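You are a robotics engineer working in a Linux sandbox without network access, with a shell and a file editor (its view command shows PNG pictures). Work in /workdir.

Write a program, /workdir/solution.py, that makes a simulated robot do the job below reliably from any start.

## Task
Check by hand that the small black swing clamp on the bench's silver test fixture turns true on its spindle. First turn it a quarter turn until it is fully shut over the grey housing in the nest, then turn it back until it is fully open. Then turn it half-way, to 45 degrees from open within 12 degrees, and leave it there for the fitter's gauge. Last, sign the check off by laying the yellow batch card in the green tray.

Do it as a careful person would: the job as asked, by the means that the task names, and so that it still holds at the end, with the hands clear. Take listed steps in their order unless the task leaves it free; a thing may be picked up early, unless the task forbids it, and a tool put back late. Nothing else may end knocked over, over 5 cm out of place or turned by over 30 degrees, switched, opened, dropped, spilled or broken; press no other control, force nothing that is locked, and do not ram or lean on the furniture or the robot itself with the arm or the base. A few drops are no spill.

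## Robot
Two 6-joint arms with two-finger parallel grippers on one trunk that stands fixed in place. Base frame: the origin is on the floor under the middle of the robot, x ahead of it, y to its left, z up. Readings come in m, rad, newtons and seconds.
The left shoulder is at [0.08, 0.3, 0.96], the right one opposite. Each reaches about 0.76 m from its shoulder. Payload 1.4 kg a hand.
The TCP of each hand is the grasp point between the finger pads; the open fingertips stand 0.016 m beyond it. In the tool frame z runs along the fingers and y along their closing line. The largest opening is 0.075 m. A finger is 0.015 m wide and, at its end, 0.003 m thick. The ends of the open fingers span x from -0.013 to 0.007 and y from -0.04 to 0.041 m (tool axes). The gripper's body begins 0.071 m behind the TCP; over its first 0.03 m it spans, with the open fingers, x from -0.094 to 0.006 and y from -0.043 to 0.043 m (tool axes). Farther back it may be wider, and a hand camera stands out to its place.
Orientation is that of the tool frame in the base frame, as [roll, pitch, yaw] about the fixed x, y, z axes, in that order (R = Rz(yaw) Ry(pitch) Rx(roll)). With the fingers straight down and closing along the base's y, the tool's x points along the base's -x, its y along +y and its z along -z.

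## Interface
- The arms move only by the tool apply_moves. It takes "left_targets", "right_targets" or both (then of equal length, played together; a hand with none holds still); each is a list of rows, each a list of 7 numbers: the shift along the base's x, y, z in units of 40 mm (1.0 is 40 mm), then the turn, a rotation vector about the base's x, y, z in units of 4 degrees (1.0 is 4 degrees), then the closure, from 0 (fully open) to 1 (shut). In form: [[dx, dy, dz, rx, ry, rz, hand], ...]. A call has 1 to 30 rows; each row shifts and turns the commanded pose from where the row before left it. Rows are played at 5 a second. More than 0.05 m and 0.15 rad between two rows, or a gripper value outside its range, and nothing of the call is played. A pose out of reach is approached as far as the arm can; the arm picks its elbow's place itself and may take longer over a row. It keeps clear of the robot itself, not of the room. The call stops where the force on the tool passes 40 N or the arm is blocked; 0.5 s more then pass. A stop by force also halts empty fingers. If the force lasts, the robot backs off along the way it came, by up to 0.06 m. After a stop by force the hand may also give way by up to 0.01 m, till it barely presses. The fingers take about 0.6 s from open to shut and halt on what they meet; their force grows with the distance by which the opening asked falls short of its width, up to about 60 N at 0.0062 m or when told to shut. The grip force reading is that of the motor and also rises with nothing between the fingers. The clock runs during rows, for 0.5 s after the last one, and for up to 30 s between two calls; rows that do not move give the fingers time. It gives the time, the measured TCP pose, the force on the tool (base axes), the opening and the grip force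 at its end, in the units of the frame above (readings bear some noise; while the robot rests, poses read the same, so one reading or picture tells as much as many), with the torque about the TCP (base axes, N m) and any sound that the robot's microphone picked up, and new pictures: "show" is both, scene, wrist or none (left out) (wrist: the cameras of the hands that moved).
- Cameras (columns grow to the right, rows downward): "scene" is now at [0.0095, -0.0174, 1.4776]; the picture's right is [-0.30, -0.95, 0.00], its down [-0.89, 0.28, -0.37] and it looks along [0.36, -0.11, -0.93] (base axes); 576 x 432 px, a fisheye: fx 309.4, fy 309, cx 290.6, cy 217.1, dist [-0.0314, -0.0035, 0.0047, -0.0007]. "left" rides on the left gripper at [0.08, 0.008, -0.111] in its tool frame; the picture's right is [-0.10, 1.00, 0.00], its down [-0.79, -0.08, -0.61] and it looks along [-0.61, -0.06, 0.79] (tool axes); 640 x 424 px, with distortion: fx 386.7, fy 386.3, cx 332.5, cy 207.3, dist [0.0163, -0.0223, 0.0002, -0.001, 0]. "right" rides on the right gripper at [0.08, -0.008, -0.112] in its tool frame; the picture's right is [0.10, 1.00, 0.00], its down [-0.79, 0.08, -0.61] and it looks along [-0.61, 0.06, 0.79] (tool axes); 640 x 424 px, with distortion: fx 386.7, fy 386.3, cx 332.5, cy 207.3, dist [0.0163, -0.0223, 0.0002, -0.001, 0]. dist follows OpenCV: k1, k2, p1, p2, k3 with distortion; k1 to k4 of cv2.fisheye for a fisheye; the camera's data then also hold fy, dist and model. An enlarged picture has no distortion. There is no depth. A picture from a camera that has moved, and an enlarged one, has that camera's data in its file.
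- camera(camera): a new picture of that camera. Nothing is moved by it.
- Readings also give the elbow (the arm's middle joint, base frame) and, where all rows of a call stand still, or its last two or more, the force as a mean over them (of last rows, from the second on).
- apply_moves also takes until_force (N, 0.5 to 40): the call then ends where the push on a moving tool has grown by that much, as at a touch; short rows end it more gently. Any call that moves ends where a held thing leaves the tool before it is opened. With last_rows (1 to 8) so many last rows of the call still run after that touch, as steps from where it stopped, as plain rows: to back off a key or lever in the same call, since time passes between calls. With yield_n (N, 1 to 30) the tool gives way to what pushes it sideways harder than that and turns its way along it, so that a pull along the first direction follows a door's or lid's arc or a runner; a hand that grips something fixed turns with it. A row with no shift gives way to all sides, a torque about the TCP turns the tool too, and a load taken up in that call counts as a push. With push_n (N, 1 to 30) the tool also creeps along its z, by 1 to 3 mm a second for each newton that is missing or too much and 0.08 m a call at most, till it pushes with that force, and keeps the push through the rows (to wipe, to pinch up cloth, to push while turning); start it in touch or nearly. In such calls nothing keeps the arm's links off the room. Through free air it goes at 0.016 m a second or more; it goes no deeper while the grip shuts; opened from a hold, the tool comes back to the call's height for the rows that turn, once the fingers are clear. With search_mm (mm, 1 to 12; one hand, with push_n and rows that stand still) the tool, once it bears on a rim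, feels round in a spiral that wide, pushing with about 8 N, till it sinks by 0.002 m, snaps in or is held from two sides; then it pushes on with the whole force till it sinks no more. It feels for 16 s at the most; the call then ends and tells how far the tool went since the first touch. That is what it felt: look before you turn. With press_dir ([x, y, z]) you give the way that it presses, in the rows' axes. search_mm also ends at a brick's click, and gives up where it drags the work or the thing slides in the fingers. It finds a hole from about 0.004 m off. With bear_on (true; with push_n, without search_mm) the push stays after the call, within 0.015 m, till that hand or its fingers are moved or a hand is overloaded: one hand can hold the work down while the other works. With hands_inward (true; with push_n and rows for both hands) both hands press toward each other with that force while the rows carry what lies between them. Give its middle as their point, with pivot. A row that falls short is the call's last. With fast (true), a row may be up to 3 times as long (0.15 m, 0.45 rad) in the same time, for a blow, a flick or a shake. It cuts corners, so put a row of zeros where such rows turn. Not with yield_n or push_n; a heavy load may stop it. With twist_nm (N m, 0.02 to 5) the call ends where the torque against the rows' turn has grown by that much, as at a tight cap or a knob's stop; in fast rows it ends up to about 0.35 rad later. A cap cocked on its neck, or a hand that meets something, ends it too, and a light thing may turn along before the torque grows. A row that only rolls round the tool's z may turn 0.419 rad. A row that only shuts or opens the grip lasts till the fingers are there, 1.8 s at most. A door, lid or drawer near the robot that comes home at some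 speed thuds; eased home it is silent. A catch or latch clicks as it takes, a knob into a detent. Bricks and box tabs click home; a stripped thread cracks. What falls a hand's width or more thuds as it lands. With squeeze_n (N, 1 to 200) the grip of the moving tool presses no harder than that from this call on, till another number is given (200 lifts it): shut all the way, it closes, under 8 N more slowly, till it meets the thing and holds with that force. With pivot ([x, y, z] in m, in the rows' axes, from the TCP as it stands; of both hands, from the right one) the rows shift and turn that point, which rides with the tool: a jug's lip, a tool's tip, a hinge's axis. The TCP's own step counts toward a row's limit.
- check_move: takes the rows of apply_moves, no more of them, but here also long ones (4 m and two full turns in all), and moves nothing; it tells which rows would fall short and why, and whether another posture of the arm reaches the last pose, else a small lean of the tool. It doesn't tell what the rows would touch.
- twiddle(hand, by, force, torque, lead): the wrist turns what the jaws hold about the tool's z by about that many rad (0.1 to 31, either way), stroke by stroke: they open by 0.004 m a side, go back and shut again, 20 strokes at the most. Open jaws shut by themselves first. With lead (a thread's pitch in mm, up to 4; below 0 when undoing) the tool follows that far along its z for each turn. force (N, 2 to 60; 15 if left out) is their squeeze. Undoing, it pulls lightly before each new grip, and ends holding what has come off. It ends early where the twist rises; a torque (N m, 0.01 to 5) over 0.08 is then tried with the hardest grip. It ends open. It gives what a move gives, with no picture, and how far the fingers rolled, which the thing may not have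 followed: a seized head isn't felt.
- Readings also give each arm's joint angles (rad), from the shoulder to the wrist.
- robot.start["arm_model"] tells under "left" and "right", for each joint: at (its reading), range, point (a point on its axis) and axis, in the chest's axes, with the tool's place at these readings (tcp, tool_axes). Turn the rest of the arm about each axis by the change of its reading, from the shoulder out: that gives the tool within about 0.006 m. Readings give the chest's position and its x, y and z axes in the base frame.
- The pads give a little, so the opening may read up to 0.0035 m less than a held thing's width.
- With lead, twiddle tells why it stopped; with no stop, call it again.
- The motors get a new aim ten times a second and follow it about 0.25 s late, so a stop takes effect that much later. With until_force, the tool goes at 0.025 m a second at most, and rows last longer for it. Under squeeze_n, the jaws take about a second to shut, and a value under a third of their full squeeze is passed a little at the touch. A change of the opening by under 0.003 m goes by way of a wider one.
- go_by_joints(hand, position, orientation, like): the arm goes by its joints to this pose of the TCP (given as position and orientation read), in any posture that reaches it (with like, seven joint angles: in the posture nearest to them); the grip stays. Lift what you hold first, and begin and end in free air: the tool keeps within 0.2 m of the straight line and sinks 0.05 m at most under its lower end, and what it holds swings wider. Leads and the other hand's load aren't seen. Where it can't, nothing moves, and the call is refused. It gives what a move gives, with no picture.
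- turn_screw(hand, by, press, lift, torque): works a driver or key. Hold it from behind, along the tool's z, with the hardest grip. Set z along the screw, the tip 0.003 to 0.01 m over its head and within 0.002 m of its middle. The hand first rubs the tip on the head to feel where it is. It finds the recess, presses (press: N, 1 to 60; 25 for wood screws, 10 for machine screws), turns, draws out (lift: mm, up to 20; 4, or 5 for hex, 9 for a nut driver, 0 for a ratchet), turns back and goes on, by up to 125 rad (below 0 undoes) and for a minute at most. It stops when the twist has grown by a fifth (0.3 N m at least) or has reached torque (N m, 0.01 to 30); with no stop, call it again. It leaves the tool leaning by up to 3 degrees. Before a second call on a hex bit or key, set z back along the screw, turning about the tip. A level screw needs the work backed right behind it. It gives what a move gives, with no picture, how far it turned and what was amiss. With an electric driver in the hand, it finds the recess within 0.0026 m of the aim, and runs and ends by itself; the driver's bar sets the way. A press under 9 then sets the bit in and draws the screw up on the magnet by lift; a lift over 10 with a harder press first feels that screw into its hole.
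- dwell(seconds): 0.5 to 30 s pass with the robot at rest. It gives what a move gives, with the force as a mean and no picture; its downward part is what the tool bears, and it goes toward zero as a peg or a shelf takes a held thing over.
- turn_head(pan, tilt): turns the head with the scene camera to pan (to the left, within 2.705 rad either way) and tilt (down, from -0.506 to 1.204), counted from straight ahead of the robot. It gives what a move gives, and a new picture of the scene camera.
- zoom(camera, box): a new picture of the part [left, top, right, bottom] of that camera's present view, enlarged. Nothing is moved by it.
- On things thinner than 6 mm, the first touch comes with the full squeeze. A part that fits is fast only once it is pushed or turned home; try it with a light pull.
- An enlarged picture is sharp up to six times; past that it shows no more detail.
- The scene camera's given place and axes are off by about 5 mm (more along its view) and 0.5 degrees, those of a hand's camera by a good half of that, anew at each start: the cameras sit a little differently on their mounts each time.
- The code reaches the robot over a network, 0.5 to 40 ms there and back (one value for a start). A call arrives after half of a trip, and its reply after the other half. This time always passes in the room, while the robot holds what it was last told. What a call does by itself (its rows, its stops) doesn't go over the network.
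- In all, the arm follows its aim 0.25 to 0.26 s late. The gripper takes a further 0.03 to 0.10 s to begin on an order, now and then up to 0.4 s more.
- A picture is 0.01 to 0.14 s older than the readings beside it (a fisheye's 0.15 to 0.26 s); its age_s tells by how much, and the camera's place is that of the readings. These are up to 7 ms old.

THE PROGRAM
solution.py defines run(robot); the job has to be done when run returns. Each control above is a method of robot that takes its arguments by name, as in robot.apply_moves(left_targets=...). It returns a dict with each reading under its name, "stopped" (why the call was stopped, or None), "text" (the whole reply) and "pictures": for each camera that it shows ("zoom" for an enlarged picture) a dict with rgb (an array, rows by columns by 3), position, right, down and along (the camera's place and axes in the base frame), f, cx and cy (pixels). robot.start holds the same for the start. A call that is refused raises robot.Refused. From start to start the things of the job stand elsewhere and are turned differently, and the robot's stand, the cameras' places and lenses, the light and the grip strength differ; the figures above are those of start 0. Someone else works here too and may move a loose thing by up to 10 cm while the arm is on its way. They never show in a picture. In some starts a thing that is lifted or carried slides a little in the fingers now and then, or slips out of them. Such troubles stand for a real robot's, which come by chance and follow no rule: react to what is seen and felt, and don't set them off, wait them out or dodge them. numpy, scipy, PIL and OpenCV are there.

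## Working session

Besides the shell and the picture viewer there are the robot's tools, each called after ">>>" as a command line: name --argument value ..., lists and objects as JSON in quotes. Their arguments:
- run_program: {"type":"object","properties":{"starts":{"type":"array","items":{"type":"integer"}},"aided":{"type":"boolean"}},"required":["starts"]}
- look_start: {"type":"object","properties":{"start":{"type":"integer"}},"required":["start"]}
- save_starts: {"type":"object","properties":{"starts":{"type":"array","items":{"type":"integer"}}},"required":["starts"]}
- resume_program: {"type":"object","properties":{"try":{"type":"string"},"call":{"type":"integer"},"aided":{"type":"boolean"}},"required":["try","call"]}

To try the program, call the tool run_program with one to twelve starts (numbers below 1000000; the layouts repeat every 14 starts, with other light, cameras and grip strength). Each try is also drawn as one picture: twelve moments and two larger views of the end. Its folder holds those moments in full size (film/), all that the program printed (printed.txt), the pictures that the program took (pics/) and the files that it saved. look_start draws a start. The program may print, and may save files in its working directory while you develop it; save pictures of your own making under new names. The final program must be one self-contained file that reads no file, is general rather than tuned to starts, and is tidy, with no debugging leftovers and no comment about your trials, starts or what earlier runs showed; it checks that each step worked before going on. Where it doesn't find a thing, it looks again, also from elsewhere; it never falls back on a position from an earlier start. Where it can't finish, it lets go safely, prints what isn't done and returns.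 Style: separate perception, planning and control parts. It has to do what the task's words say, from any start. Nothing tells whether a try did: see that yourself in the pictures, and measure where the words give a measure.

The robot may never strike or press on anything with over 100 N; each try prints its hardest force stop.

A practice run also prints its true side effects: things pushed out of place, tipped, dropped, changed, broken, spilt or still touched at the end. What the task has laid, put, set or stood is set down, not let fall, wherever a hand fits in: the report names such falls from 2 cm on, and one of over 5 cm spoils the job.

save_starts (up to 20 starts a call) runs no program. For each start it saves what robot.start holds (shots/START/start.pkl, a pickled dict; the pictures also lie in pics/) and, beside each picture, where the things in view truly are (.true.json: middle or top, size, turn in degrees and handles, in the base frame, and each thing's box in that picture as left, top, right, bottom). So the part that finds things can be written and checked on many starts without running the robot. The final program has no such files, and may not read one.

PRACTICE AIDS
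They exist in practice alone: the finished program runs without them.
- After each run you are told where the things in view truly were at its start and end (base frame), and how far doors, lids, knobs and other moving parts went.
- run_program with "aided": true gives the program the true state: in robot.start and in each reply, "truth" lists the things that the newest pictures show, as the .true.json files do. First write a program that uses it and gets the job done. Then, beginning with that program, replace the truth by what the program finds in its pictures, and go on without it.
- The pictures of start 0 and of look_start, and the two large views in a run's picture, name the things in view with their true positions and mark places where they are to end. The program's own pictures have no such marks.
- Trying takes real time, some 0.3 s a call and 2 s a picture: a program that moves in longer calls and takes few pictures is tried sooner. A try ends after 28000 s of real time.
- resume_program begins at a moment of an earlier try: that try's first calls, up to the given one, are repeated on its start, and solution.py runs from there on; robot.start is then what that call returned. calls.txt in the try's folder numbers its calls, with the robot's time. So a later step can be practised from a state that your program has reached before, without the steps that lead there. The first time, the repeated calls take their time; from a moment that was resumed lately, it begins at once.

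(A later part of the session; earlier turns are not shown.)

```bash
cd /workdir/dev && cat mk.sh && wc -l p*.py dbg.py && cat p1_head.py p2_see.py
```

```text
#!/bin/bash
cd /workdir/dev
cat p1_head.py p2_see.py p3_eyes.py p4_plan.py p5_ctl.py > /workdir/solution.py
[ -n "$1" ] && sed "s/@MODE@/$1/" dbg.py >> /workdir/solution.py
python3 -m py_compile /workdir/solution.py
  141 p1_head.py
  247 p2_see.py
  184 p3_eyes.py
  258 p4_plan.py
  421 p5_ctl.py
   52 dbg.py
 1303 total
"""Check the swing clamp on the test fixture by hand, then sign off with the batch card.

The clamp lies at the end of the arm's reach, so the hand comes in level and
turns it in strokes, holding its tab by the ends or by the faces. The card is
wider than the jaws and lies flat, so it is slid over the bench's edge, pinched
there and let down into the tray.

Lengths are in metres and angles in degrees, in the base frame unless noted.
"""
from collections import namedtuple

import cv2
import numpy as np
from scipy.optimize import least_squares
from scipy.spatial.transform import Rotation


class Unfinished(Exception):
    """A step could not be done."""


# =============================================================================
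# Geometry and the shapes of the things
# =============================================================================

UP = np.array([0.0, 0.0, 1.0])
LEVEL = 1 - UP              # keeps the level part of a vector


def rotation(vector):
    return cv2.Rodrigues(np.asarray(vector, float))[0]


def turn_between(start, end):
    """Rotation vector (rad) that takes one set of axes to another."""
    return Rotation.from_matrix(end @ start.T).as_rotvec()


def spin(angle):
    return rotation(UP * np.radians(angle))


def bearing(vector):
    return np.degrees(np.arctan2(vector[1], vector[0]))


def wrap(angle, period=360.0):
    return (angle + period / 2) % period - period / 2


def tool_axes(yaw, dip, roll=0.0):
    """Fingers pointing toward yaw and down by dip; unrolled, they close level."""
    return spin(yaw) @ rotation([0, np.radians(90 + dip), 0]) @ spin(roll)


class Pose(namedtuple("Pose", "p R")):
    """A frame: its origin, and its axes as columns."""

    def place(self, points):
        return np.asarray(points) @ self.R.T + self.p

    def local(self, points):
        return (np.asarray(points) - self.p) @ self.R

    def shifted(self, by):
        return Pose(self.p + by, self.R)

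    def backed(self, by):
        return self.shifted(-by * self.R[:, 2])

    def swung(self, centre, angle):
        return Pose(centre + spin(angle) @ (self.p - centre), spin(angle) @ self.R)

    @property
    def heading(self):
        return bearing(self.R[:, 0])

    @property
    def tilt(self):
        return np.degrees(np.arccos(min(1.0, abs(self.R[2, 2]))))


def rectangle(size, z=0.0):
    return np.array([(i * size[0] / 2, j * size[1] / 2, z)
                     for i, j in ((1, 1), (-1, 1), (-1, -1), (1, -1))])


def drum(x, radius, low, high):
    return np.array([(x + radius * np.cos(a), radius * np.sin(a), z)
                     for a in np.arange(24) * np.pi / 12 for z in (low, high)])


def bevelled(low, high, bevel):
    corners = np.array([(i, j, k) for i in (0, 1) for j in (0, 1) for k in (0, 1)])
    return np.vstack([np.where(corners, high - inset, low + inset)
                      for inset in bevel * (1 - np.eye(3))])


JAW_SPAN = 0.075            # largest opening
TIP = 0.016                 # fingertips beyond the TCP
CARD_SIZE = (0.127, 0.076)
TRAY_SIZE = (0.26, 0.19)
TRAY_HEIGHT, TRAY_FLOOR, TRAY_WALL = 0.045, 0.005, 0.008
CLAMP_ABOVE_BENCH = 0.165   # top of the clamp's post
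CLAMP_LIFT = 0.010          # of the open clamp's arm above the post
CLAMP_STROKE = 0.008        # by which it sinks as it shuts
TAB_MIDDLE, TAB_LENGTH, TAB_THICKNESS = 0.008, 0.040, 0.008
OPEN, HALF_WAY, SHUT = 0.0, 45.0, 90.0

# A model is a list of convex parts, each a colour and its vertices.
CARD = [("yellow", rectangle(CARD_SIZE))]
TRAY = [("green", np.vstack([rectangle(TRAY_SIZE, TRAY_HEIGHT),
                             rectangle(np.subtract(TRAY_SIZE, 0.012))]))]


def clamp_lift(angle):
    return CLAMP_LIFT - CLAMP_STROKE * np.clip(angle / SHUT, 0, 1)


def clamp_model(angle):
    """The clamp at this angle from open: origin on top of its post, x along its arm."""
    z = clamp_lift(angle)
    tab = bevelled(np.array([TAB_MIDDLE - TAB_LENGTH / 2, -TAB_THICKNESS / 2, z + 0.008]),
                   np.array([TAB_MIDDLE + TAB_LENGTH / 2, TAB_THICKNESS / 2, z + 0.0315]), 0.0015)
    arm = np.array([(x, side * half, z + h)
                    for x, half in ((-0.012, 0.010), (0.028, 0.010), (0.054, 0.007))
                    for side in (-1, 1) for h in (0, 0.009)])
    return [("black", tab), ("silver", arm),
            ("black", drum(0, 0.0055, 0, z)), ("silver", drum(0, 0.009, -0.024, 0)),
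            ("yellow", drum(0.044, 0.0045, z - 0.0035, z)),
            ("yellow", drum(0.044, 0.004, z + 0.009, z + 0.012))]


def finger_model(opening):
    """The ends of both fingers, in the tool frame."""
    end = ((0.005, 0, TIP), (0.005, 0.002, TIP), (-0.008, 0, TIP),
           (0.007, 0, -0.008), (0.007, 0.006, -0.008), (-0.024, 0, -0.008))
    return [("black", np.array([(x, side * (opening / 2 + y), z) for x, y, z in end]))
            for side in (-1, 1)]


# =============================================================================
# Perception
# =============================================================================

GREY, YELLOW, GREEN = range(3)
# The layer in which a part's outline shows, and the sign of the step outward.
CONTRAST = {"black": (GREY, 1), "silver": (GREY, 0), "yellow": (YELLOW, -1), "green": (GREEN, -1)}

Outline = namedtuple("Outline", "points pixels normals layers signs")
Match = namedtuple("Match", "pose quality")


def project(picture, points):
    offsets = np.atleast_2d(points) - picture["position"]
    x, y, z = (offsets @ picture[axis] for axis in ("right", "down", "along"))
    if picture.get("model") == "fisheye":
        radius = np.hypot(x, y) + 1e-9
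        angle = np.arctan2(radius, z)
        gain = angle * np.polyval([*picture["dist"][::-1], 1], angle ** 2) / radius
        a, b = x * gain, y * gain
    else:
        k1, k2, p1, p2, k3 = picture.get("dist", np.zeros(5))
        x, y = x / z, y / z
        r2 = x * x + y * y
        gain = np.polyval([k3, k2, k1, 1], np.minimum(r2, 2.0))
        a = x * gain + 2 * p1 * x * y + p2 * (r2 + 2 * x * x)
        b = y * gain + 2 * p2 * x * y + p1 * (r2 + 2 * y * y)
    return np.c_[picture["cx"] + picture["f"] * a,
                 picture["cy"] + picture.get("fy", picture["f"]) * b]


def rays(picture, pixels):
    lens = np.array([[picture["f"], 0, picture["cx"]],
                     [0, picture.get("fy", picture["f"]), picture["cy"]], [0, 0, 1]])
    lib = cv2.fisheye if picture.get("model") == "fisheye" else cv2
    flat = lib.undistortPoints(np.array(pixels, float).reshape(-1, 1, 2), lens,
                               np.array(picture.get("dist", np.zeros(5)), float))[:, 0]
    return flat[:, :1] * picture["right"] + flat[:, 1:] * picture["down"] + picture["along"]


def level(height):
    return Pose(UP * height, np.eye(3))


def on_plane(picture, pixels, plane):
    """Where the pixels' rays meet the x-y plane of a frame, in that frame."""
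    eye, directions = plane.local(picture["position"]), rays(picture, pixels) @ plane.R
    return eye - directions * eye[2] / directions[:, 2:]


def colour_layers(picture, blur):
    red, green, blue = cv2.split(cv2.GaussianBlur(picture["rgb"].astype(np.float32), (0, 0), blur))
    return (red + green + blue) / 3, (red + green) / 2 - blue, green - (red + blue) / 2


def sample(image, pixels):
    pixels = pixels.astype(np.float32)
    return cv2.remap(image, pixels[..., 0], pixels[..., 1], cv2.INTER_LINEAR,
                     borderMode=cv2.BORDER_REPLICATE)


def in_picture(picture, pixels, margin=3):
    rows, columns = picture["rgb"].shape[:2]
    return ((pixels > margin) & (pixels < np.array([columns, rows]) - 1 - margin)).all(-1)


def outside_by(polygon, points):
    """How far points lie outside a convex, counter-clockwise polygon (inside: below 0)."""
    sides = np.roll(polygon, -1, 0) - polygon
    normals = np.c_[sides[:, 1], -sides[:, 0]] / (np.linalg.norm(sides, axis=1)[:, None] + 1e-12)
    return ((points[..., None, :] - polygon) * normals).sum(-1).max(-1)


def outline(picture, model, pose, spacing):
    """Points along the visible outlines of a model whose parts are stacked along its z."""
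    eye = pose.local(picture["position"])[2]
    hulls = []
    for colour, vertices in model:
        pixels = project(picture, pose.place(vertices))
        order = cv2.convexHull(pixels.astype(np.float32), returnPoints=False)[:, 0]
        heights = vertices[:, 2]
        depth = abs(np.clip(eye, heights.min(), heights.max()) - eye) + 1e-3 * abs(heights.mean() - eye)
        hulls.append((colour, vertices[order], pixels[order], depth))
    pieces = []
    for colour, corners, polygon, depth in hulls:
        sides = np.roll(polygon, -1, 0) - polygon
        lengths = np.linalg.norm(sides, axis=1)
        ends = np.r_[0, np.cumsum(lengths)]
        steps = np.arange(spacing / 2, ends[-1], max(spacing, ends[-1] / 250))
        side = np.searchsorted(ends, steps) - 1
        share = ((steps - ends[side]) / lengths[side])[:, None]
        points = corners[side] * (1 - share) + np.roll(corners, -1, 0)[side] * share
        pixels = project(picture, pose.place(points))
        normals = np.c_[sides[side, 1], -sides[side, 0]] / lengths[side, None]
        layer, sign = CONTRAST[colour]
        signs = np.full(len(steps), sign)
        seen = in_picture(picture, pixels)
        for other_colour, _, other, other_depth in hulls:
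            if other_depth < depth:
                seen &= outside_by(other, pixels) > 1
            elif colour == "silver" and other_colour == "black":
                signs[outside_by(other, pixels + 2 * normals) < 0] = -1
        pieces.append([a[seen] for a in (points, pixels, normals, np.full(len(steps), layer), signs)])
    return Outline(*map(np.concatenate, zip(*pieces)))


def search(picture, model, guesses, span, blur=2.0, count=1):
    """Slide the guessed poses over the picture by up to span pixels; the best places first."""
    layers = colour_layers(picture, blur)
    scale = 0.3 * blur / (cv2.GaussianBlur(layers[GREY], (0, 0), blur) + 15)
    slopes = [[np.pad(cv2.Sobel(layer, cv2.CV_32F, 1 - k, k) * scale, span) for k in (0, 1)]
              for layer in layers]
    best, which = np.full((span + 1, span + 1), -1.0), np.zeros((span + 1, span + 1), int)
    for index, guess in enumerate(guesses):
        edge = outline(picture, model, guess, 4.0)
        clear = edge.signs != 0
        score = np.zeros(best.shape, np.float32)
        for (u, v), normal, layer, sign in zip(np.rint(edge.pixels[clear]).astype(int),
                                               *(a[clear] for a in edge[2:])):
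            window = np.s_[v:v + 2 * span + 1:2, u:u + 2 * span + 1:2]
            along_u, along_v = slopes[layer]
            nu, nv = map(float, sign * normal)
            score += np.clip(nu * along_u[window] + nv * along_v[window], -0.4, 0.4)
        score /= max(clear.sum(), 20)
        which[score > best] = index
        best = np.maximum(best, score)
    found = []
    for _ in range(count):
        row, column = np.unravel_index(best.argmax(), best.shape)
        guess = guesses[which[row, column]]
        ray = rays(picture, project(picture, guess.p) + [2 * column - span, 2 * row - span])[0]
        depth = (guess.p - picture["position"]) @ picture["along"]
        found.append(Pose(picture["position"] + ray * depth, guess.R))
        best[max(row - 10, 0):row + 11, max(column - 10, 0):column + 11] = -1
    return found


def nearest_edges(layers, edge, reach):
    """For each outline point, the best edge within reach pixels across it, and its strength."""
    steps = np.arange(-reach - 1, reach + 1.01, 0.5)
    across = edge.pixels[:, None] + steps[:, None] * edge.normals[:, None]
    profiles = np.array([sample(layer, across) for layer in layers])
    rows = np.arange(len(across))
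    profile = profiles[edge.layers, rows] / (profiles[GREY].mean(1)[:, None] + 15)
    slope, steps = profile[:, 4:] - profile[:, :-4], steps[2:-2]
    slope = np.where(edge.signs[:, None] == 0, abs(slope), slope * edge.signs[:, None])
    peak = np.clip((slope * np.exp(-0.5 * (steps / reach) ** 2)).argmax(1), 1, len(steps) - 2)
    before, at, after = (slope[rows, peak + k] for k in (-1, 0, 1))
    between = np.clip(0.5 * (before - after) / np.minimum(before - 2 * at + after, -1e-6), -1, 1)
    return edge.pixels + (steps[peak] + 0.5 * between)[:, None] * edge.normals, at


def fit(picture, model, guess, tilt, heading=30.0, place=(0.1, 0.1, 0.1), reaches=(8, 6, 4, 3, 2, 2)):
    """Fit a model's outlines to the picture's edges.

    tilt, heading and place say how far the guess may be off. The quality is the
    share of the outline that ends up on a clear edge, less if little is in view.
    """
    layers = colour_layers(picture, 0.8)
    spread = np.r_[place, np.radians([tilt, tilt, heading])]

    def pose_at(change):
        change = change * spread
        return Pose(guess.p + change[:3], rotation([*change[3:5], 0]) @ rotation(UP * change[5]) @ guess.R)

    def misses(change):
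        return ((project(picture, pose_at(change).place(edge.points)) - hits) * edge.normals).sum(1)

    change = np.zeros(6)
    for reach in reaches:
        edge = outline(picture, model, pose_at(change), 3.0)
        if np.count_nonzero(edge.signs) < 12:
            return Match(guess, 0.0)
        hits, strength = nearest_edges(layers, edge, reach)
        weights = np.clip(strength / 0.2, 0, 1) * np.where(edge.signs == 0, 0.5, 1)
        soft = reach / 4

        def residuals(change):
            miss = misses(change)
            return np.r_[weights * np.sign(miss) * soft * np.sqrt(np.log1p((miss / soft) ** 2)), change]

        change = least_squares(residuals, change, x_scale="jac", max_nfev=12).x
    good = (abs(misses(change)) < 1.5) & (strength > 0.08)
    pose = pose_at(change)
    in_view = in_picture(picture, project(picture, pose.place(np.vstack([part for _, part in model])))).mean()
    return Match(pose, good[edge.signs != 0].mean() * min(2 * in_view, 1))


def variants(picture, pose, turns=(0,), distances=(1,)):
    """The pose turned a little, and nearer and farther along the line of sight."""
    eye = picture["position"]
    return [Pose(eye + (pose.p - eye) * distance, spin(turn) @ pose.R)
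            for turn in turns for distance in distances]


def blobs(picture, colour):
    """Convex outlines of the patches of a colour, the largest first, and how full they are."""
    hue, saturation, value = cv2.split(cv2.cvtColor(cv2.blur(picture["rgb"], (3, 3)), cv2.COLOR_RGB2HSV))
    low, high = {"yellow": (21, 36), "green": (50, 85)}[colour]
    mask = ((hue >= low) & (hue <= high) & (saturation > 70) & (value > 35)).astype(np.uint8)
    contours = cv2.findContours(cv2.morphologyEx(mask, cv2.MORPH_CLOSE, np.ones((5, 5))),
                                cv2.RETR_EXTERNAL, cv2.CHAIN_APPROX_NONE)[0]
    return [c[:, 0] for c in sorted(contours, key=cv2.contourArea, reverse=True) if cv2.contourArea(c) > 100]


def rectangles(picture, colour, plane, size, slack):
    """Patches of a colour that have about this size if they lie in the plane; the likeliest first."""
    found = []
    for blob in blobs(picture, colour):
        flat = on_plane(picture, blob, plane)[:, :2].astype(np.float32)
        middle, sides, angle = cv2.minAreaRect(flat)
        misfit = abs(np.sort(sides)[::-1] / size - 1).max()
        pose = Pose(plane.place([*middle, 0]), plane.R @ spin(angle + 90 * (sides[0] < sides[1])))
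        ahead = (pose.p - picture["position"]) @ picture["along"]
        if misfit < slack and 0 < ahead and np.hypot(*pose.p[:2]) < 0.95:
            found.append((misfit + 1 - cv2.contourArea(flat) / np.prod(sides), pose))
    return [pose for _, pose in sorted(found, key=lambda item: item[0])]


def bench_edge(picture, card):
    """The bench's front edge near the card, as a frame whose x points onto the bench."""
    grey, yellow, green = colour_layers(picture, 1.0)
    shades = np.dstack([np.log(grey + 10), yellow / (grey + 10), green / (grey + 10)])
    around = card.place(drum(0, 0.085, 0, 0))
    around = project(picture, around[around[:, 0] > card.p[0]])
    bench = np.median(sample(shades, around[None])[0], axis=0)
    inward, along = np.arange(0.06, -0.40, -0.001), np.arange(-0.16, 0.16, 0.004)
    grid = np.stack([*np.meshgrid(inward, along), np.zeros((len(along), len(inward)))], -1)
    best = (0.0, None)
    for angle in np.arange(-12, 12.1, 0.75):
        frame = Pose(card.p, spin(angle))
        pixels = project(picture, frame.place(grid.reshape(-1, 3))).reshape(*grid.shape[:2], 2)
        strips = sample(shades, pixels) - bench
        on_bench = (abs(strips) < (0.25, 0.09, 0.06)).all(-1) & in_picture(picture, pixels)
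        plain = (abs(strips) < (0.9, 0.3, 0.1)).all(-1) & in_picture(picture, pixels)
        counted = on_bench[:, :-7] & plain[:, 7:]
        drop = np.where(counted, strips[:, :-7, 0] - strips[:, 7:, 0], 0)
        steep = np.flatnonzero((drop > 0.08).sum(0) > 0.7 * np.maximum(counted.sum(0), 25))
        if len(steep):
            near = steep[steep < steep[0] + 10]
            step = drop[:, near].sum(0)
            if step.sum() > best[0]:
                distance = np.average(inward[near] - 0.0035, weights=step ** 2)
                best = (step.sum(), Pose(frame.place([distance, 0, 0]), frame.R))
    return best[1]
```

```bash
cd /workdir/dev && cat p3_eyes.py
```

```text
Survey = namedtuple("Survey", "card tray edge")


class Eyes:
    """What the head camera finds."""

    BENCH_VIEWS = ((0.0, 0.85), (0.45, 0.85), (-0.45, 0.85), (0.0, 0.55), (0.0, 1.15))
    CLAMP_VIEWS = ((0.25, 0.6), (0.65, 0.6), (-0.15, 0.6), (-0.55, 0.6), (0.25, 0.35))

    def __init__(self, robot):
        self.robot = robot
        self.view = self.picture = self.bench = None

    def look(self, view=None):
        """A new picture, from another head position if one is given."""
        if view in (None, self.view):
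            reply = self.robot.camera(camera="scene")
        else:
            self.robot.turn_head(pan=view[0], tilt=view[1])
            self.robot.dwell(seconds=0.5)
            self.view, reply = view, self.robot.camera(camera="scene")
        self.picture = reply["pictures"]["scene"]
        return self.picture

    def zoom(self, point, half):
        rows, columns = self.picture["rgb"].shape[:2]
        u, v = np.clip(project(self.picture, point)[0], half, [columns - half, rows - half])
        box = [int(side) for side in (u - half, v - half, u + half, v + half)]
        return self.robot.zoom(camera="scene", box=box)["pictures"]["zoom"]

    def survey(self):
        """Card, tray and bench edge, each None if not seen; the best of several views."""
        surveys = []
        for view in self.BENCH_VIEWS:
            self.look(view)
            surveys.append(self.survey_view())
            card, tray, edge = surveys[-1]
            if card and tray and (edge or lies_in(card, tray)):
                return surveys[-1]
        self.look(self.BENCH_VIEWS[0])
        return max(surveys, key=lambda survey: sum(map(bool, survey)))

    def lying_card(self):
        """The card if the newest picture shows it lying below the height at which it is carried."""
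        card = self.survey_view().card
        return card if card and card.p[2] < self.bench + 0.05 else None

    def survey_view(self):
        # Until the things' sizes have told the bench's height, the chest's stands in for it.
        plane = level(self.robot.start["chest position"][2] if self.bench is None else self.bench)
        card = edge = None
        for guess in rectangles(self.picture, "yellow", plane, CARD_SIZE, 0.4)[:3]:
            rough = fit(self.picture, CARD, guess, tilt=2, reaches=(8, 5, 3, 2)).pose
            close = self.zoom(rough.p - [0.06, 0, 0], 105)
            match = fit(close, CARD, rough, tilt=6)
            if match.quality > 0.55:
                card = match.pose
                if card.tilt < 5:
                    card = fit(close, CARD, Pose(card.p, spin(card.heading)), tilt=0.3, reaches=(3, 2)).pose
                    edge = bench_edge(close, card)
                    if self.bench is None:
                        self.bench = card.p[2]
                break
        return Survey(card, self.tray() if self.bench is not None else None, edge)

    def tray(self, last=None):
        """The tray in the newest picture, which may show only a part of it."""
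        guesses = [pose.shifted(-UP * TRAY_HEIGHT / 2) for pose in
                   rectangles(self.picture, "green", level(self.bench + TRAY_HEIGHT / 2), TRAY_SIZE, 0.35)]
        if last:
            guesses += search(self.picture, TRAY, variants(self.picture, last, range(-30, 31, 6)), 60)
        matches = [fit(self.picture, TRAY, guess, tilt=0.3, place=(0.1, 0.1, 0.0005)) for guess in guesses]
        best = max(matches, key=lambda match: match.quality, default=Match(None, 0))
        return best.pose if best.quality > 0.45 else None

    def tray_has_moved(self, tray):
        """Whether green shows beside the tray's outline in the newest picture, however much is hidden."""
        rim = cv2.convexHull(project(self.picture, tray.place(TRAY[0][1])).astype(np.float32))[:, 0]
        beyond = [outside_by(rim, blob) for blob in blobs(self.picture, "green")]
        return any(distances.min() < 25 and distances.max() > 5 for distances in beyond)

    def card_near(self, card):
        """The card on the bench near where it last lay, though partly hidden; or None."""
        close = self.zoom(card.p, 70)
        guess = search(close, CARD, variants(close, card, (-8, -4, 0, 4, 8)), 120)[0]
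        guess = Pose(on_plane(close, project(close, guess.p), level(card.p[2]))[0] + UP * card.p[2], guess.R)
        match = fit(close, CARD, guess, tilt=0.05, place=(0.1, 0.1, 0.0001))
        return match.pose if match.quality > 0.35 else None

    def held_card(self, hand):
        """The card's pose if it sticks out from between these fingertips, else None."""
        tips = hand.backed(-TIP).p
        jaw_plane = Pose(tips, hand.R[:, [2, 0, 1]] * np.sign(hand.R[2, 1]) ** np.array([0, 1, 1]))
        close = self.zoom(hand.backed(-0.06).p, 80)
        for guess in rectangles(close, "yellow", jaw_plane, CARD_SIZE, 0.3):
            match = fit(close, CARD, guess, tilt=5, place=(0.1, 0.1, 0.1))
            grip = match.pose.local(tips)
            if match.quality > 0.5 and abs(grip[2]) < 0.03 and outside_by(CARD[0][1][:, :2], grip[:2]) < 0.02:
                return match.pose
        return None

    def find_clamp(self):
        """The open clamp: its post's top, and the heading of its arm."""
        model, plane = clamp_model(OPEN), level(self.bench + CLAMP_ABOVE_BENCH)
        for view in self.CLAMP_VIEWS:
            self.look(view)
            middle = spin(np.degrees(view[0])) @ [0.72, 0, 0] + plane.p
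            wide = self.zoom(middle, 100)
            guesses = variants(wide, Pose(middle, spin(-90)), (-20, -10, 0, 10, 20))
            for spot in search(wide, model, guesses, 280, blur=1.5, count=3):
                spot = Pose(on_plane(wide, project(wide, spot.p), plane)[0] + plane.p, spot.R)
                close = self.zoom(spot.p, 48)
                guess = search(close, model, variants(close, spot, range(-20, 21, 5), (0.96, 1, 1.04)), 30)[0]
                match = fit(close, model, guess, tilt=0.3, place=(0.015, 0.015, 0.008))
                if match.quality > 0.65:
                    return match.pose
        return None

    def clamp_angle(self, open_clamp):
        """How far the clamp is turned from the pose in which it was found open, or None."""
        close = self.zoom(open_clamp.p, 48)
        matches = []
        for angle in (0, 15, 30, 45, 60, 75, 90):
            model = clamp_model(angle)
            guess = search(close, model, variants(close, open_clamp, (angle - 5, angle, angle + 5)), 6)[0]
            matches.append(fit(close, model, guess, tilt=0.1, place=(0.001,) * 3, reaches=(5, 3, 2)))
        best = max(matches, key=lambda match: match.quality)
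        model = clamp_model(wrap(best.pose.heading - open_clamp.heading))
        best = fit(close, model, best.pose, tilt=0.1, place=(0.001,) * 3, reaches=(3, 2, 2))
        return wrap(best.pose.heading - open_clamp.heading) if best.quality > 0.5 else None


class HandCamera:
    """Finds things in the frame of the arm's own readings, whose errors then cancel."""

    def __init__(self, robot, arm):
        self.robot, self.arm = robot, arm
        self.offset, self.quality = np.zeros(3), 0.4
        self.calibrate(robot.start["pictures"][arm.side])

    def calibrate(self, picture):
        """Learn how the camera sits on its mount from the clearest view of the open fingertips."""
        if self.arm.width > 0.03:
            model, hand = finger_model(self.arm.width), self.arm.pose
            match = fit(picture, model, search(picture, model, [hand], 24)[0],
                        tilt=0.1, heading=0.1, place=(0.004,) * 3, reaches=(4, 3, 2, 2))
            if match.quality > self.quality:
                self.offset, self.quality = hand.local(match.pose.p), match.quality

    def take(self):
        picture = self.robot.camera(camera=self.arm.side)["pictures"][self.arm.side]
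        self.calibrate(picture)
        return dict(picture, position=picture["position"] - self.arm.pose.R @ self.offset)

    def find(self, model, expected, within, least):
        """The thing's pose if it is seen within this distance of where it is expected, else None."""
        picture = self.take()
        span = min(int(picture["f"] * within / np.linalg.norm(expected.p - picture["position"])), 140)
        guesses = variants(picture, expected, (-8, 0, 8), (0.9, 0.95, 1, 1.05, 1.1))
        matches = [fit(picture, model, guess, tilt=4, reaches=(10, 8, 6, 4, 3, 2, 2))
                   for guess in search(picture, model, guesses, span, blur=2.5, count=2)]
        likely = [match for match in matches if match.quality > least and match.pose.tilt < 12
                  and np.linalg.norm(match.pose.p - expected.p) < within
                  and abs(wrap(match.pose.heading - expected.heading)) < 15]
        return max(likely, key=lambda match: match.quality).pose if likely else None

    def sees_held_card(self):
        """Whether a yellow sliver runs out from between the shut fingertips."""
        picture = self.take()
        line = project(picture, self.arm.pose.place([(0, 0, TIP + z) for z in np.arange(0.004, 0.04, 0.002)]))
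        grey, yellow, _ = colour_layers(picture, 0.6)
        across = line[:, None] + np.arange(-20, 21)[:, None] * [1, 0]
        return np.median(sample(yellow / (grey + 20), across).max(1)) > 0.22


def tray_margin(points, tray):
    """How far points lie within the tray's walls, seen from above."""
    return -outside_by(rectangle(TRAY_SIZE)[:, :2], tray.local(points)[..., :2]) - TRAY_WALL


def lies_in(card, tray):
    return tray_margin(card.place(CARD[0][1]), tray).min() > -0.008 and card.p[2] < tray.p[2] + 0.03
```

```bash
cd /workdir/dev && cat p4_plan.py
```

```text
# =============================================================================
# Planning
# =============================================================================


class Kinematics:
    NEUTRAL = np.array([0.0, 0.7, 1.3, 0.3, 1.57, 0.0])
    ELBOW, LEAST_BEND, MARGIN = 2, 0.45, 0.06

    def __init__(self, start, side):
        model, chest = start["arm_model"][side], np.array(start["chest position"])
        self.joints = [i for i, axis in enumerate(model["axis"]) if any(axis)]
        self.at, self.range, points, axes = (np.array(model[key])[self.joints]
                                             for key in ("at", "range", "point", "axis"))
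        self.points, self.axes = points + chest, axes / np.linalg.norm(axes, axis=1)[:, None]
        self.tool = Pose(chest + model["tcp"], Rotation.from_matrix(np.transpose(model["tool_axes"])).as_matrix())
        self.shoulder = self.points[0]

    def forward(self, angles):
        """The tool's pose, and each joint's point and axis."""
        link, points, axes = Pose(np.zeros(3), np.eye(3)), [], []
        for point, axis, turn in zip(self.points, self.axes, angles - self.at):
            points.append(link.place(point))
            axes.append(link.R @ axis)
            turned = rotation(axis * turn)
            link = Pose(link.place(point - turned @ point), link.R @ turned)
        return Pose(link.place(self.tool.p), link.R @ self.tool.R), np.array(points), np.array(axes)

    def solve(self, goal):
        """Joint angles for a pose, clear of the joints' ends and of a straight elbow; or None."""
        low, high = self.range[:, 0] + self.MARGIN, self.range[:, 1] - self.MARGIN
        low[self.ELBOW] = self.LEAST_BEND
        angles = self.NEUTRAL
        for _ in range(40):
            pose, points, axes = self.forward(angles)
            error = np.r_[goal.p - pose.p, 0.2 * cv2.Rodrigues(goal.R @ pose.R.T)[0].ravel()]
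            if np.linalg.norm(error) < 3e-4:
                return angles
            jacobian = np.vstack([np.cross(axes, pose.p - points).T, 0.2 * axes.T])
            step = np.linalg.solve(jacobian.T @ jacobian + 1e-4 * np.eye(6), jacobian.T @ error)
            angles = np.clip(angles + step * min(1, 0.4 / abs(step).max()), low, high)
        return None

    def reaches(self, *poses):
        return all(self.solve(pose) is not None for pose in poses)

    def azimuth(self, point):
        return bearing(point - self.shoulder)


def rest_pose(kinematics, aside=50):
    """Drawn in above the bench's level and swung outward, out of the head camera's way."""
    yaw = aside * np.sign(kinematics.shoulder[1])
    return Pose(kinematics.shoulder + spin(yaw) @ [0.27, 0, 0.13], tool_axes(yaw, 75))


# ---- The clamp --------------------------------------------------------------

Stroke = namedtuple("Stroke", "by_ends yaw dip start end")
GRIP_HEIGHT = 0.026         # of the TCP above the underside of the clamp's arm
GRIP_DIPS = (-4, -8, -12)   # pointing upward lowers the wrist and so spares reach
MOST_SKEW = 18              # between the closing line and the tab held by its ends
MOST_ALIGNING = 14          # turn that closing on the tab's faces may give it


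def grip_pose(post, heading, angle, yaw, dip, by_ends=False):
    """The hand on the tab of a clamp that points toward heading."""
    on_tab = spin(heading) @ [TAB_MIDDLE if by_ends else 0, 0, clamp_lift(angle) + GRIP_HEIGHT]
    return Pose(post + on_tab, tool_axes(yaw, dip)).backed(0.002 * by_ends)


def grip_range(kinematics, post, open_heading):
    """A dip, and the least and greatest yaw with which the hand then gets to the tab."""
    azimuth = kinematics.azimuth(post)
    post = post + spin(azimuth) @ [0.004, 0, 0]

    def limit(dip, way):
        yaw = azimuth
        while kinematics.reaches(grip_pose(post, open_heading + HALF_WAY, HALF_WAY, yaw + way, dip, way > 0)):
            yaw += way
        return yaw

    for dip in GRIP_DIPS:
        low, high = limit(dip, -1), limit(dip, 1)
        if high - low >= 77:
            break
    return dip, low, high


def plan_stroke(kinematics, post, open_heading, angle, goal):
    """The grip that takes the clamp nearest to the goal without letting go, or None."""
    dip, low, high = grip_range(kinematics, post, open_heading)
    strokes = []
    yaw = np.clip(open_heading + angle, low, high)
    if abs(yaw - open_heading - angle) <= MOST_ALIGNING:
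        strokes.append(Stroke(False, yaw, dip, yaw - open_heading,
                              np.clip(open_heading + goal, low, high) - open_heading))
    square = open_heading + 90
    skew = max(np.clip(square + goal - high, 0, MOST_SKEW), square + angle - high)
    if skew <= MOST_SKEW + 6:
        strokes.append(Stroke(True, square + angle - skew, dip, angle, min(goal, high + skew - square)))
    strokes = [stroke for stroke in strokes if abs(stroke.end - goal) < max(abs(angle - goal) - 1, 1)]
    return min(strokes, key=lambda stroke: abs(stroke.end - goal), default=None)


# ---- The card ---------------------------------------------------------------

Lay = namedtuple("Lay", "path room")
OVERHANG = 0.038            # wanted, of the card's outermost corner
LEAST_INSET = 0.016         # planned, of the card's middle from the edge
PINCH_DIP, PINCH_OPENING = 25, 0.05
LAY_OPENING = 0.034
HOVER = 0.09                # height from which the hand comes down to the card


def overhang(card, edge):
    return -edge.local(card.place(CARD[0][1]))[:, 0].min()


def inset(card, edge):
    return edge.local(card.p)[0]


def wanted_inset(card, edge):
    return max(overhang(card, edge) + inset(card, edge) - OVERHANG, LEAST_INSET)


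def gap_to_tray(card, tray):
    rim, corners = rectangle(TRAY_SIZE)[:, :2], CARD[0][1]
    card_outside = outside_by(rim, tray.local(card.place(corners))[:, :2]).min()
    tray_outside = outside_by(corners[:, :2], card.local(tray.place(rectangle(TRAY_SIZE)))[:, :2]).min()
    return min(card_outside, tray_outside)


def pinch_pose(kinematics, card, edge):
    """The hand with its fingertips above and below the middle of what overhangs."""
    along = np.arange(-0.09, 0.09, 0.001)
    line = edge.place(np.c_[np.full(len(along), -0.013), along + edge.local(card.p)[1], 0 * along])
    chord = line[outside_by(CARD[0][1][:, :2], card.local(line)[:, :2]) < 0]
    if not len(chord):
        return None
    outward = np.sign(kinematics.shoulder[1])
    axes = tool_axes(edge.heading + 4 * outward, PINCH_DIP, 90 * outward)
    tips = chord.mean(0) + edge.R[:, 0] * 0.006 + axes[:, 0] * 0.002
    return Pose(tips, axes).backed(TIP)


def held_corners(card, hand):
    """Where the corners of a level card come to be in the tool frame when the fingers shut on it."""
    level_hand = tool_axes(bearing(hand.R[:, 2]), 0, 90 * np.sign(hand.R[2, 1]))
    return (card.place(CARD[0][1]) - hand.backed(-TIP).p) @ level_hand * [1, 0, 1] + [0, 0, TIP]


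def can_pinch(kinematics, card, tray, edge):
    """The card overhangs well, clear of the tray, and not too far across the robot's body."""
    if not -0.012 < inset(card, edge) - wanted_inset(card, edge) < 0.006 or gap_to_tray(card, tray) < 0.008:
        return False
    pose = pinch_pose(kinematics, card, edge)
    return (pose is not None and pose.p[1] * np.sign(kinematics.shoulder[1]) > -0.045
            and kinematics.reaches(*(pose.shifted([x, 0, z]) for x in (-0.04, 0) for z in (0, HOVER))))


def plan_slides(kinematics, card, tray, edge):
    """Straight shifts that take the card to a place where this arm can pinch it, or None."""
    if can_pinch(kinematics, card, tray, edge):
        return []
    outward = edge.R[:, 0] * (wanted_inset(card, edge) - inset(card, edge))
    least_gap = min(gap_to_tray(card, tray) - 0.002, 0.015)

    def free(*corners):
        return all(gap_to_tray(card.shifted(a + (b - a) * t), tray) > least_gap
                   for a, b in zip(corners, corners[1:]) for t in np.linspace(0, 1, 12))

    for aside in sorted(np.arange(-0.30, 0.301, 0.02), key=abs):
        sideways = edge.R[:, 1] * aside
        shift = outward + sideways
        if all(gap_to_tray(card.shifted(shift), tray) > 0.02 and
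               can_pinch(kinematics, card.shifted(shift + edge.R[:, 1] * miss), tray, edge) for miss in (-0.01, 0.01)):
            if free(0 * shift, shift):
                return [shift]
            if free(0 * shift, sideways, shift):
                return [sideways, outward]
    return None


def press_pose(kinematics, point, shift):
    """The steepest hand that can press on the point and slide it by the shift: its dip and pose."""
    for dip in range(75, 44, -5):
        pose = Pose(point, tool_axes(kinematics.azimuth(point + shift / 2), dip)).backed(TIP)
        if kinematics.reaches(*(pose.shifted(along + height * UP)
                                for along in (0, shift) for height in (-0.02, HOVER))):
            return dip, pose
    return 0, None


def hand_hull(opening):
    """Points on the outside of the fingers, the gripper's body and the camera, in the tool frame."""
    sections = ((TIP, -0.013, 0.003), (0.0, -0.022, 0.006), (-0.02, -0.035, 0.011),
                (-0.045, -0.06, 0.02), (-0.071, -0.094, 0.028))
    fingers = [(x, side * (opening / 2 + thickness), z)
               for z, back, thickness in sections for x in (back, 0.007) for side in (-1, 1)]
    body = [(x, y, z) for x in (-0.094, 0.006) for y in (-0.045, 0.045) for z in (-0.071, -0.101, -0.13)]
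    camera = [(x, y, z) for x in (0.066, 0.094) for y in (-0.022, 0.022) for z in (-0.126, -0.098)]
    return np.array(fingers + body + camera)


def lay_dip(height):
    """The hand steepens as it sinks into the tray, to keep clear of the rim."""
    return np.interp(height, (0.014, 0.06), (58, PINCH_DIP))


def lay_path(spot, yaw, roll, held):
    """Poses and openings that let a held card down, from where its far edge bears."""
    heights = np.arange(0.02, 0.08, 0.001)
    far_edge = heights - (held[:, 2].max() - TIP) * np.sin(np.radians(lay_dip(heights)))
    path = []
    for step, height in enumerate(np.linspace(heights[abs(far_edge).argmin()], 0.014, 7)):
        axes, opening = tool_axes(yaw, lay_dip(height), roll), LAY_OPENING * min(step / 4, 1)
        lower_tip = [0, -np.sign(axes[2, 1]) * opening / 2, TIP]
        path.append((Pose(spot + UP * height - axes @ lower_tip, axes), opening))
    return path


def plan_lay(kinematics, held, tray):
    """The way of laying the card (its corners in the tool frame) with the most room, or None."""
    roll = 90 * np.sign(kinematics.shoulder[1])
    spots = tray.place([(x, y, TRAY_FLOOR) for x in np.arange(-0.11, 0.111, 0.005)
                        for y in np.arange(-0.08, 0.081, 0.005)])
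    azimuth, options = kinematics.azimuth(tray.p), []
    for yaw in azimuth + np.arange(-80, 81, 8):
        path = lay_path(np.zeros(3), yaw, roll, held)
        laid = (held - [0, 0, TIP]) @ tool_axes(yaw, 0, roll).T
        laid = np.vstack([laid + spin(yaw) @ [ahead, 0, 0] for ahead in (0, 0.012)])
        room = tray_margin(spots[:, None] + laid, tray).min(1)
        hand = np.vstack([pose.place(hand_hull(opening)) for pose, opening in path])
        above_rim = hand[:, 2] + TRAY_FLOOR - TRAY_HEIGHT
        low = above_rim < 0.03
        clear = np.maximum(tray_margin(spots[:, None] + hand[low], tray), 1.5 * above_rim[low])
        room = np.minimum(np.minimum(room, clear.min(1)), 0.03) + 0.05 * room
        options.append((room.max() - 4e-5 * abs(yaw - azimuth), yaw, spots[room.argmax()]))
    for room, yaw, spot in sorted(options, key=lambda option: -option[0]):
        path = lay_path(spot, yaw, roll, held)
        first, last = path[0][0], path[-1][0]
        if room > -0.005 and kinematics.reaches(first.shifted(0.075 * UP), first, last, last.backed(0.09)):
            return Lay(path, room)
    return None


def plan_pick(kinematics, card, tray, edge):
    """The effort for this arm to get the card into the tray, and the slides that come first."""
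    slides = plan_slides(kinematics, card, tray, edge)
    if slides is None:
        return np.inf, None
    card = card.shifted(sum(slides))
    lay = plan_lay(kinematics, held_corners(card, pinch_pose(kinematics, card, edge)), tray)
    if lay is None:
        return np.inf, None
    return sum(np.abs(slide).sum() + 0.05 for slide in slides) - 4 * lay.room, slides
```

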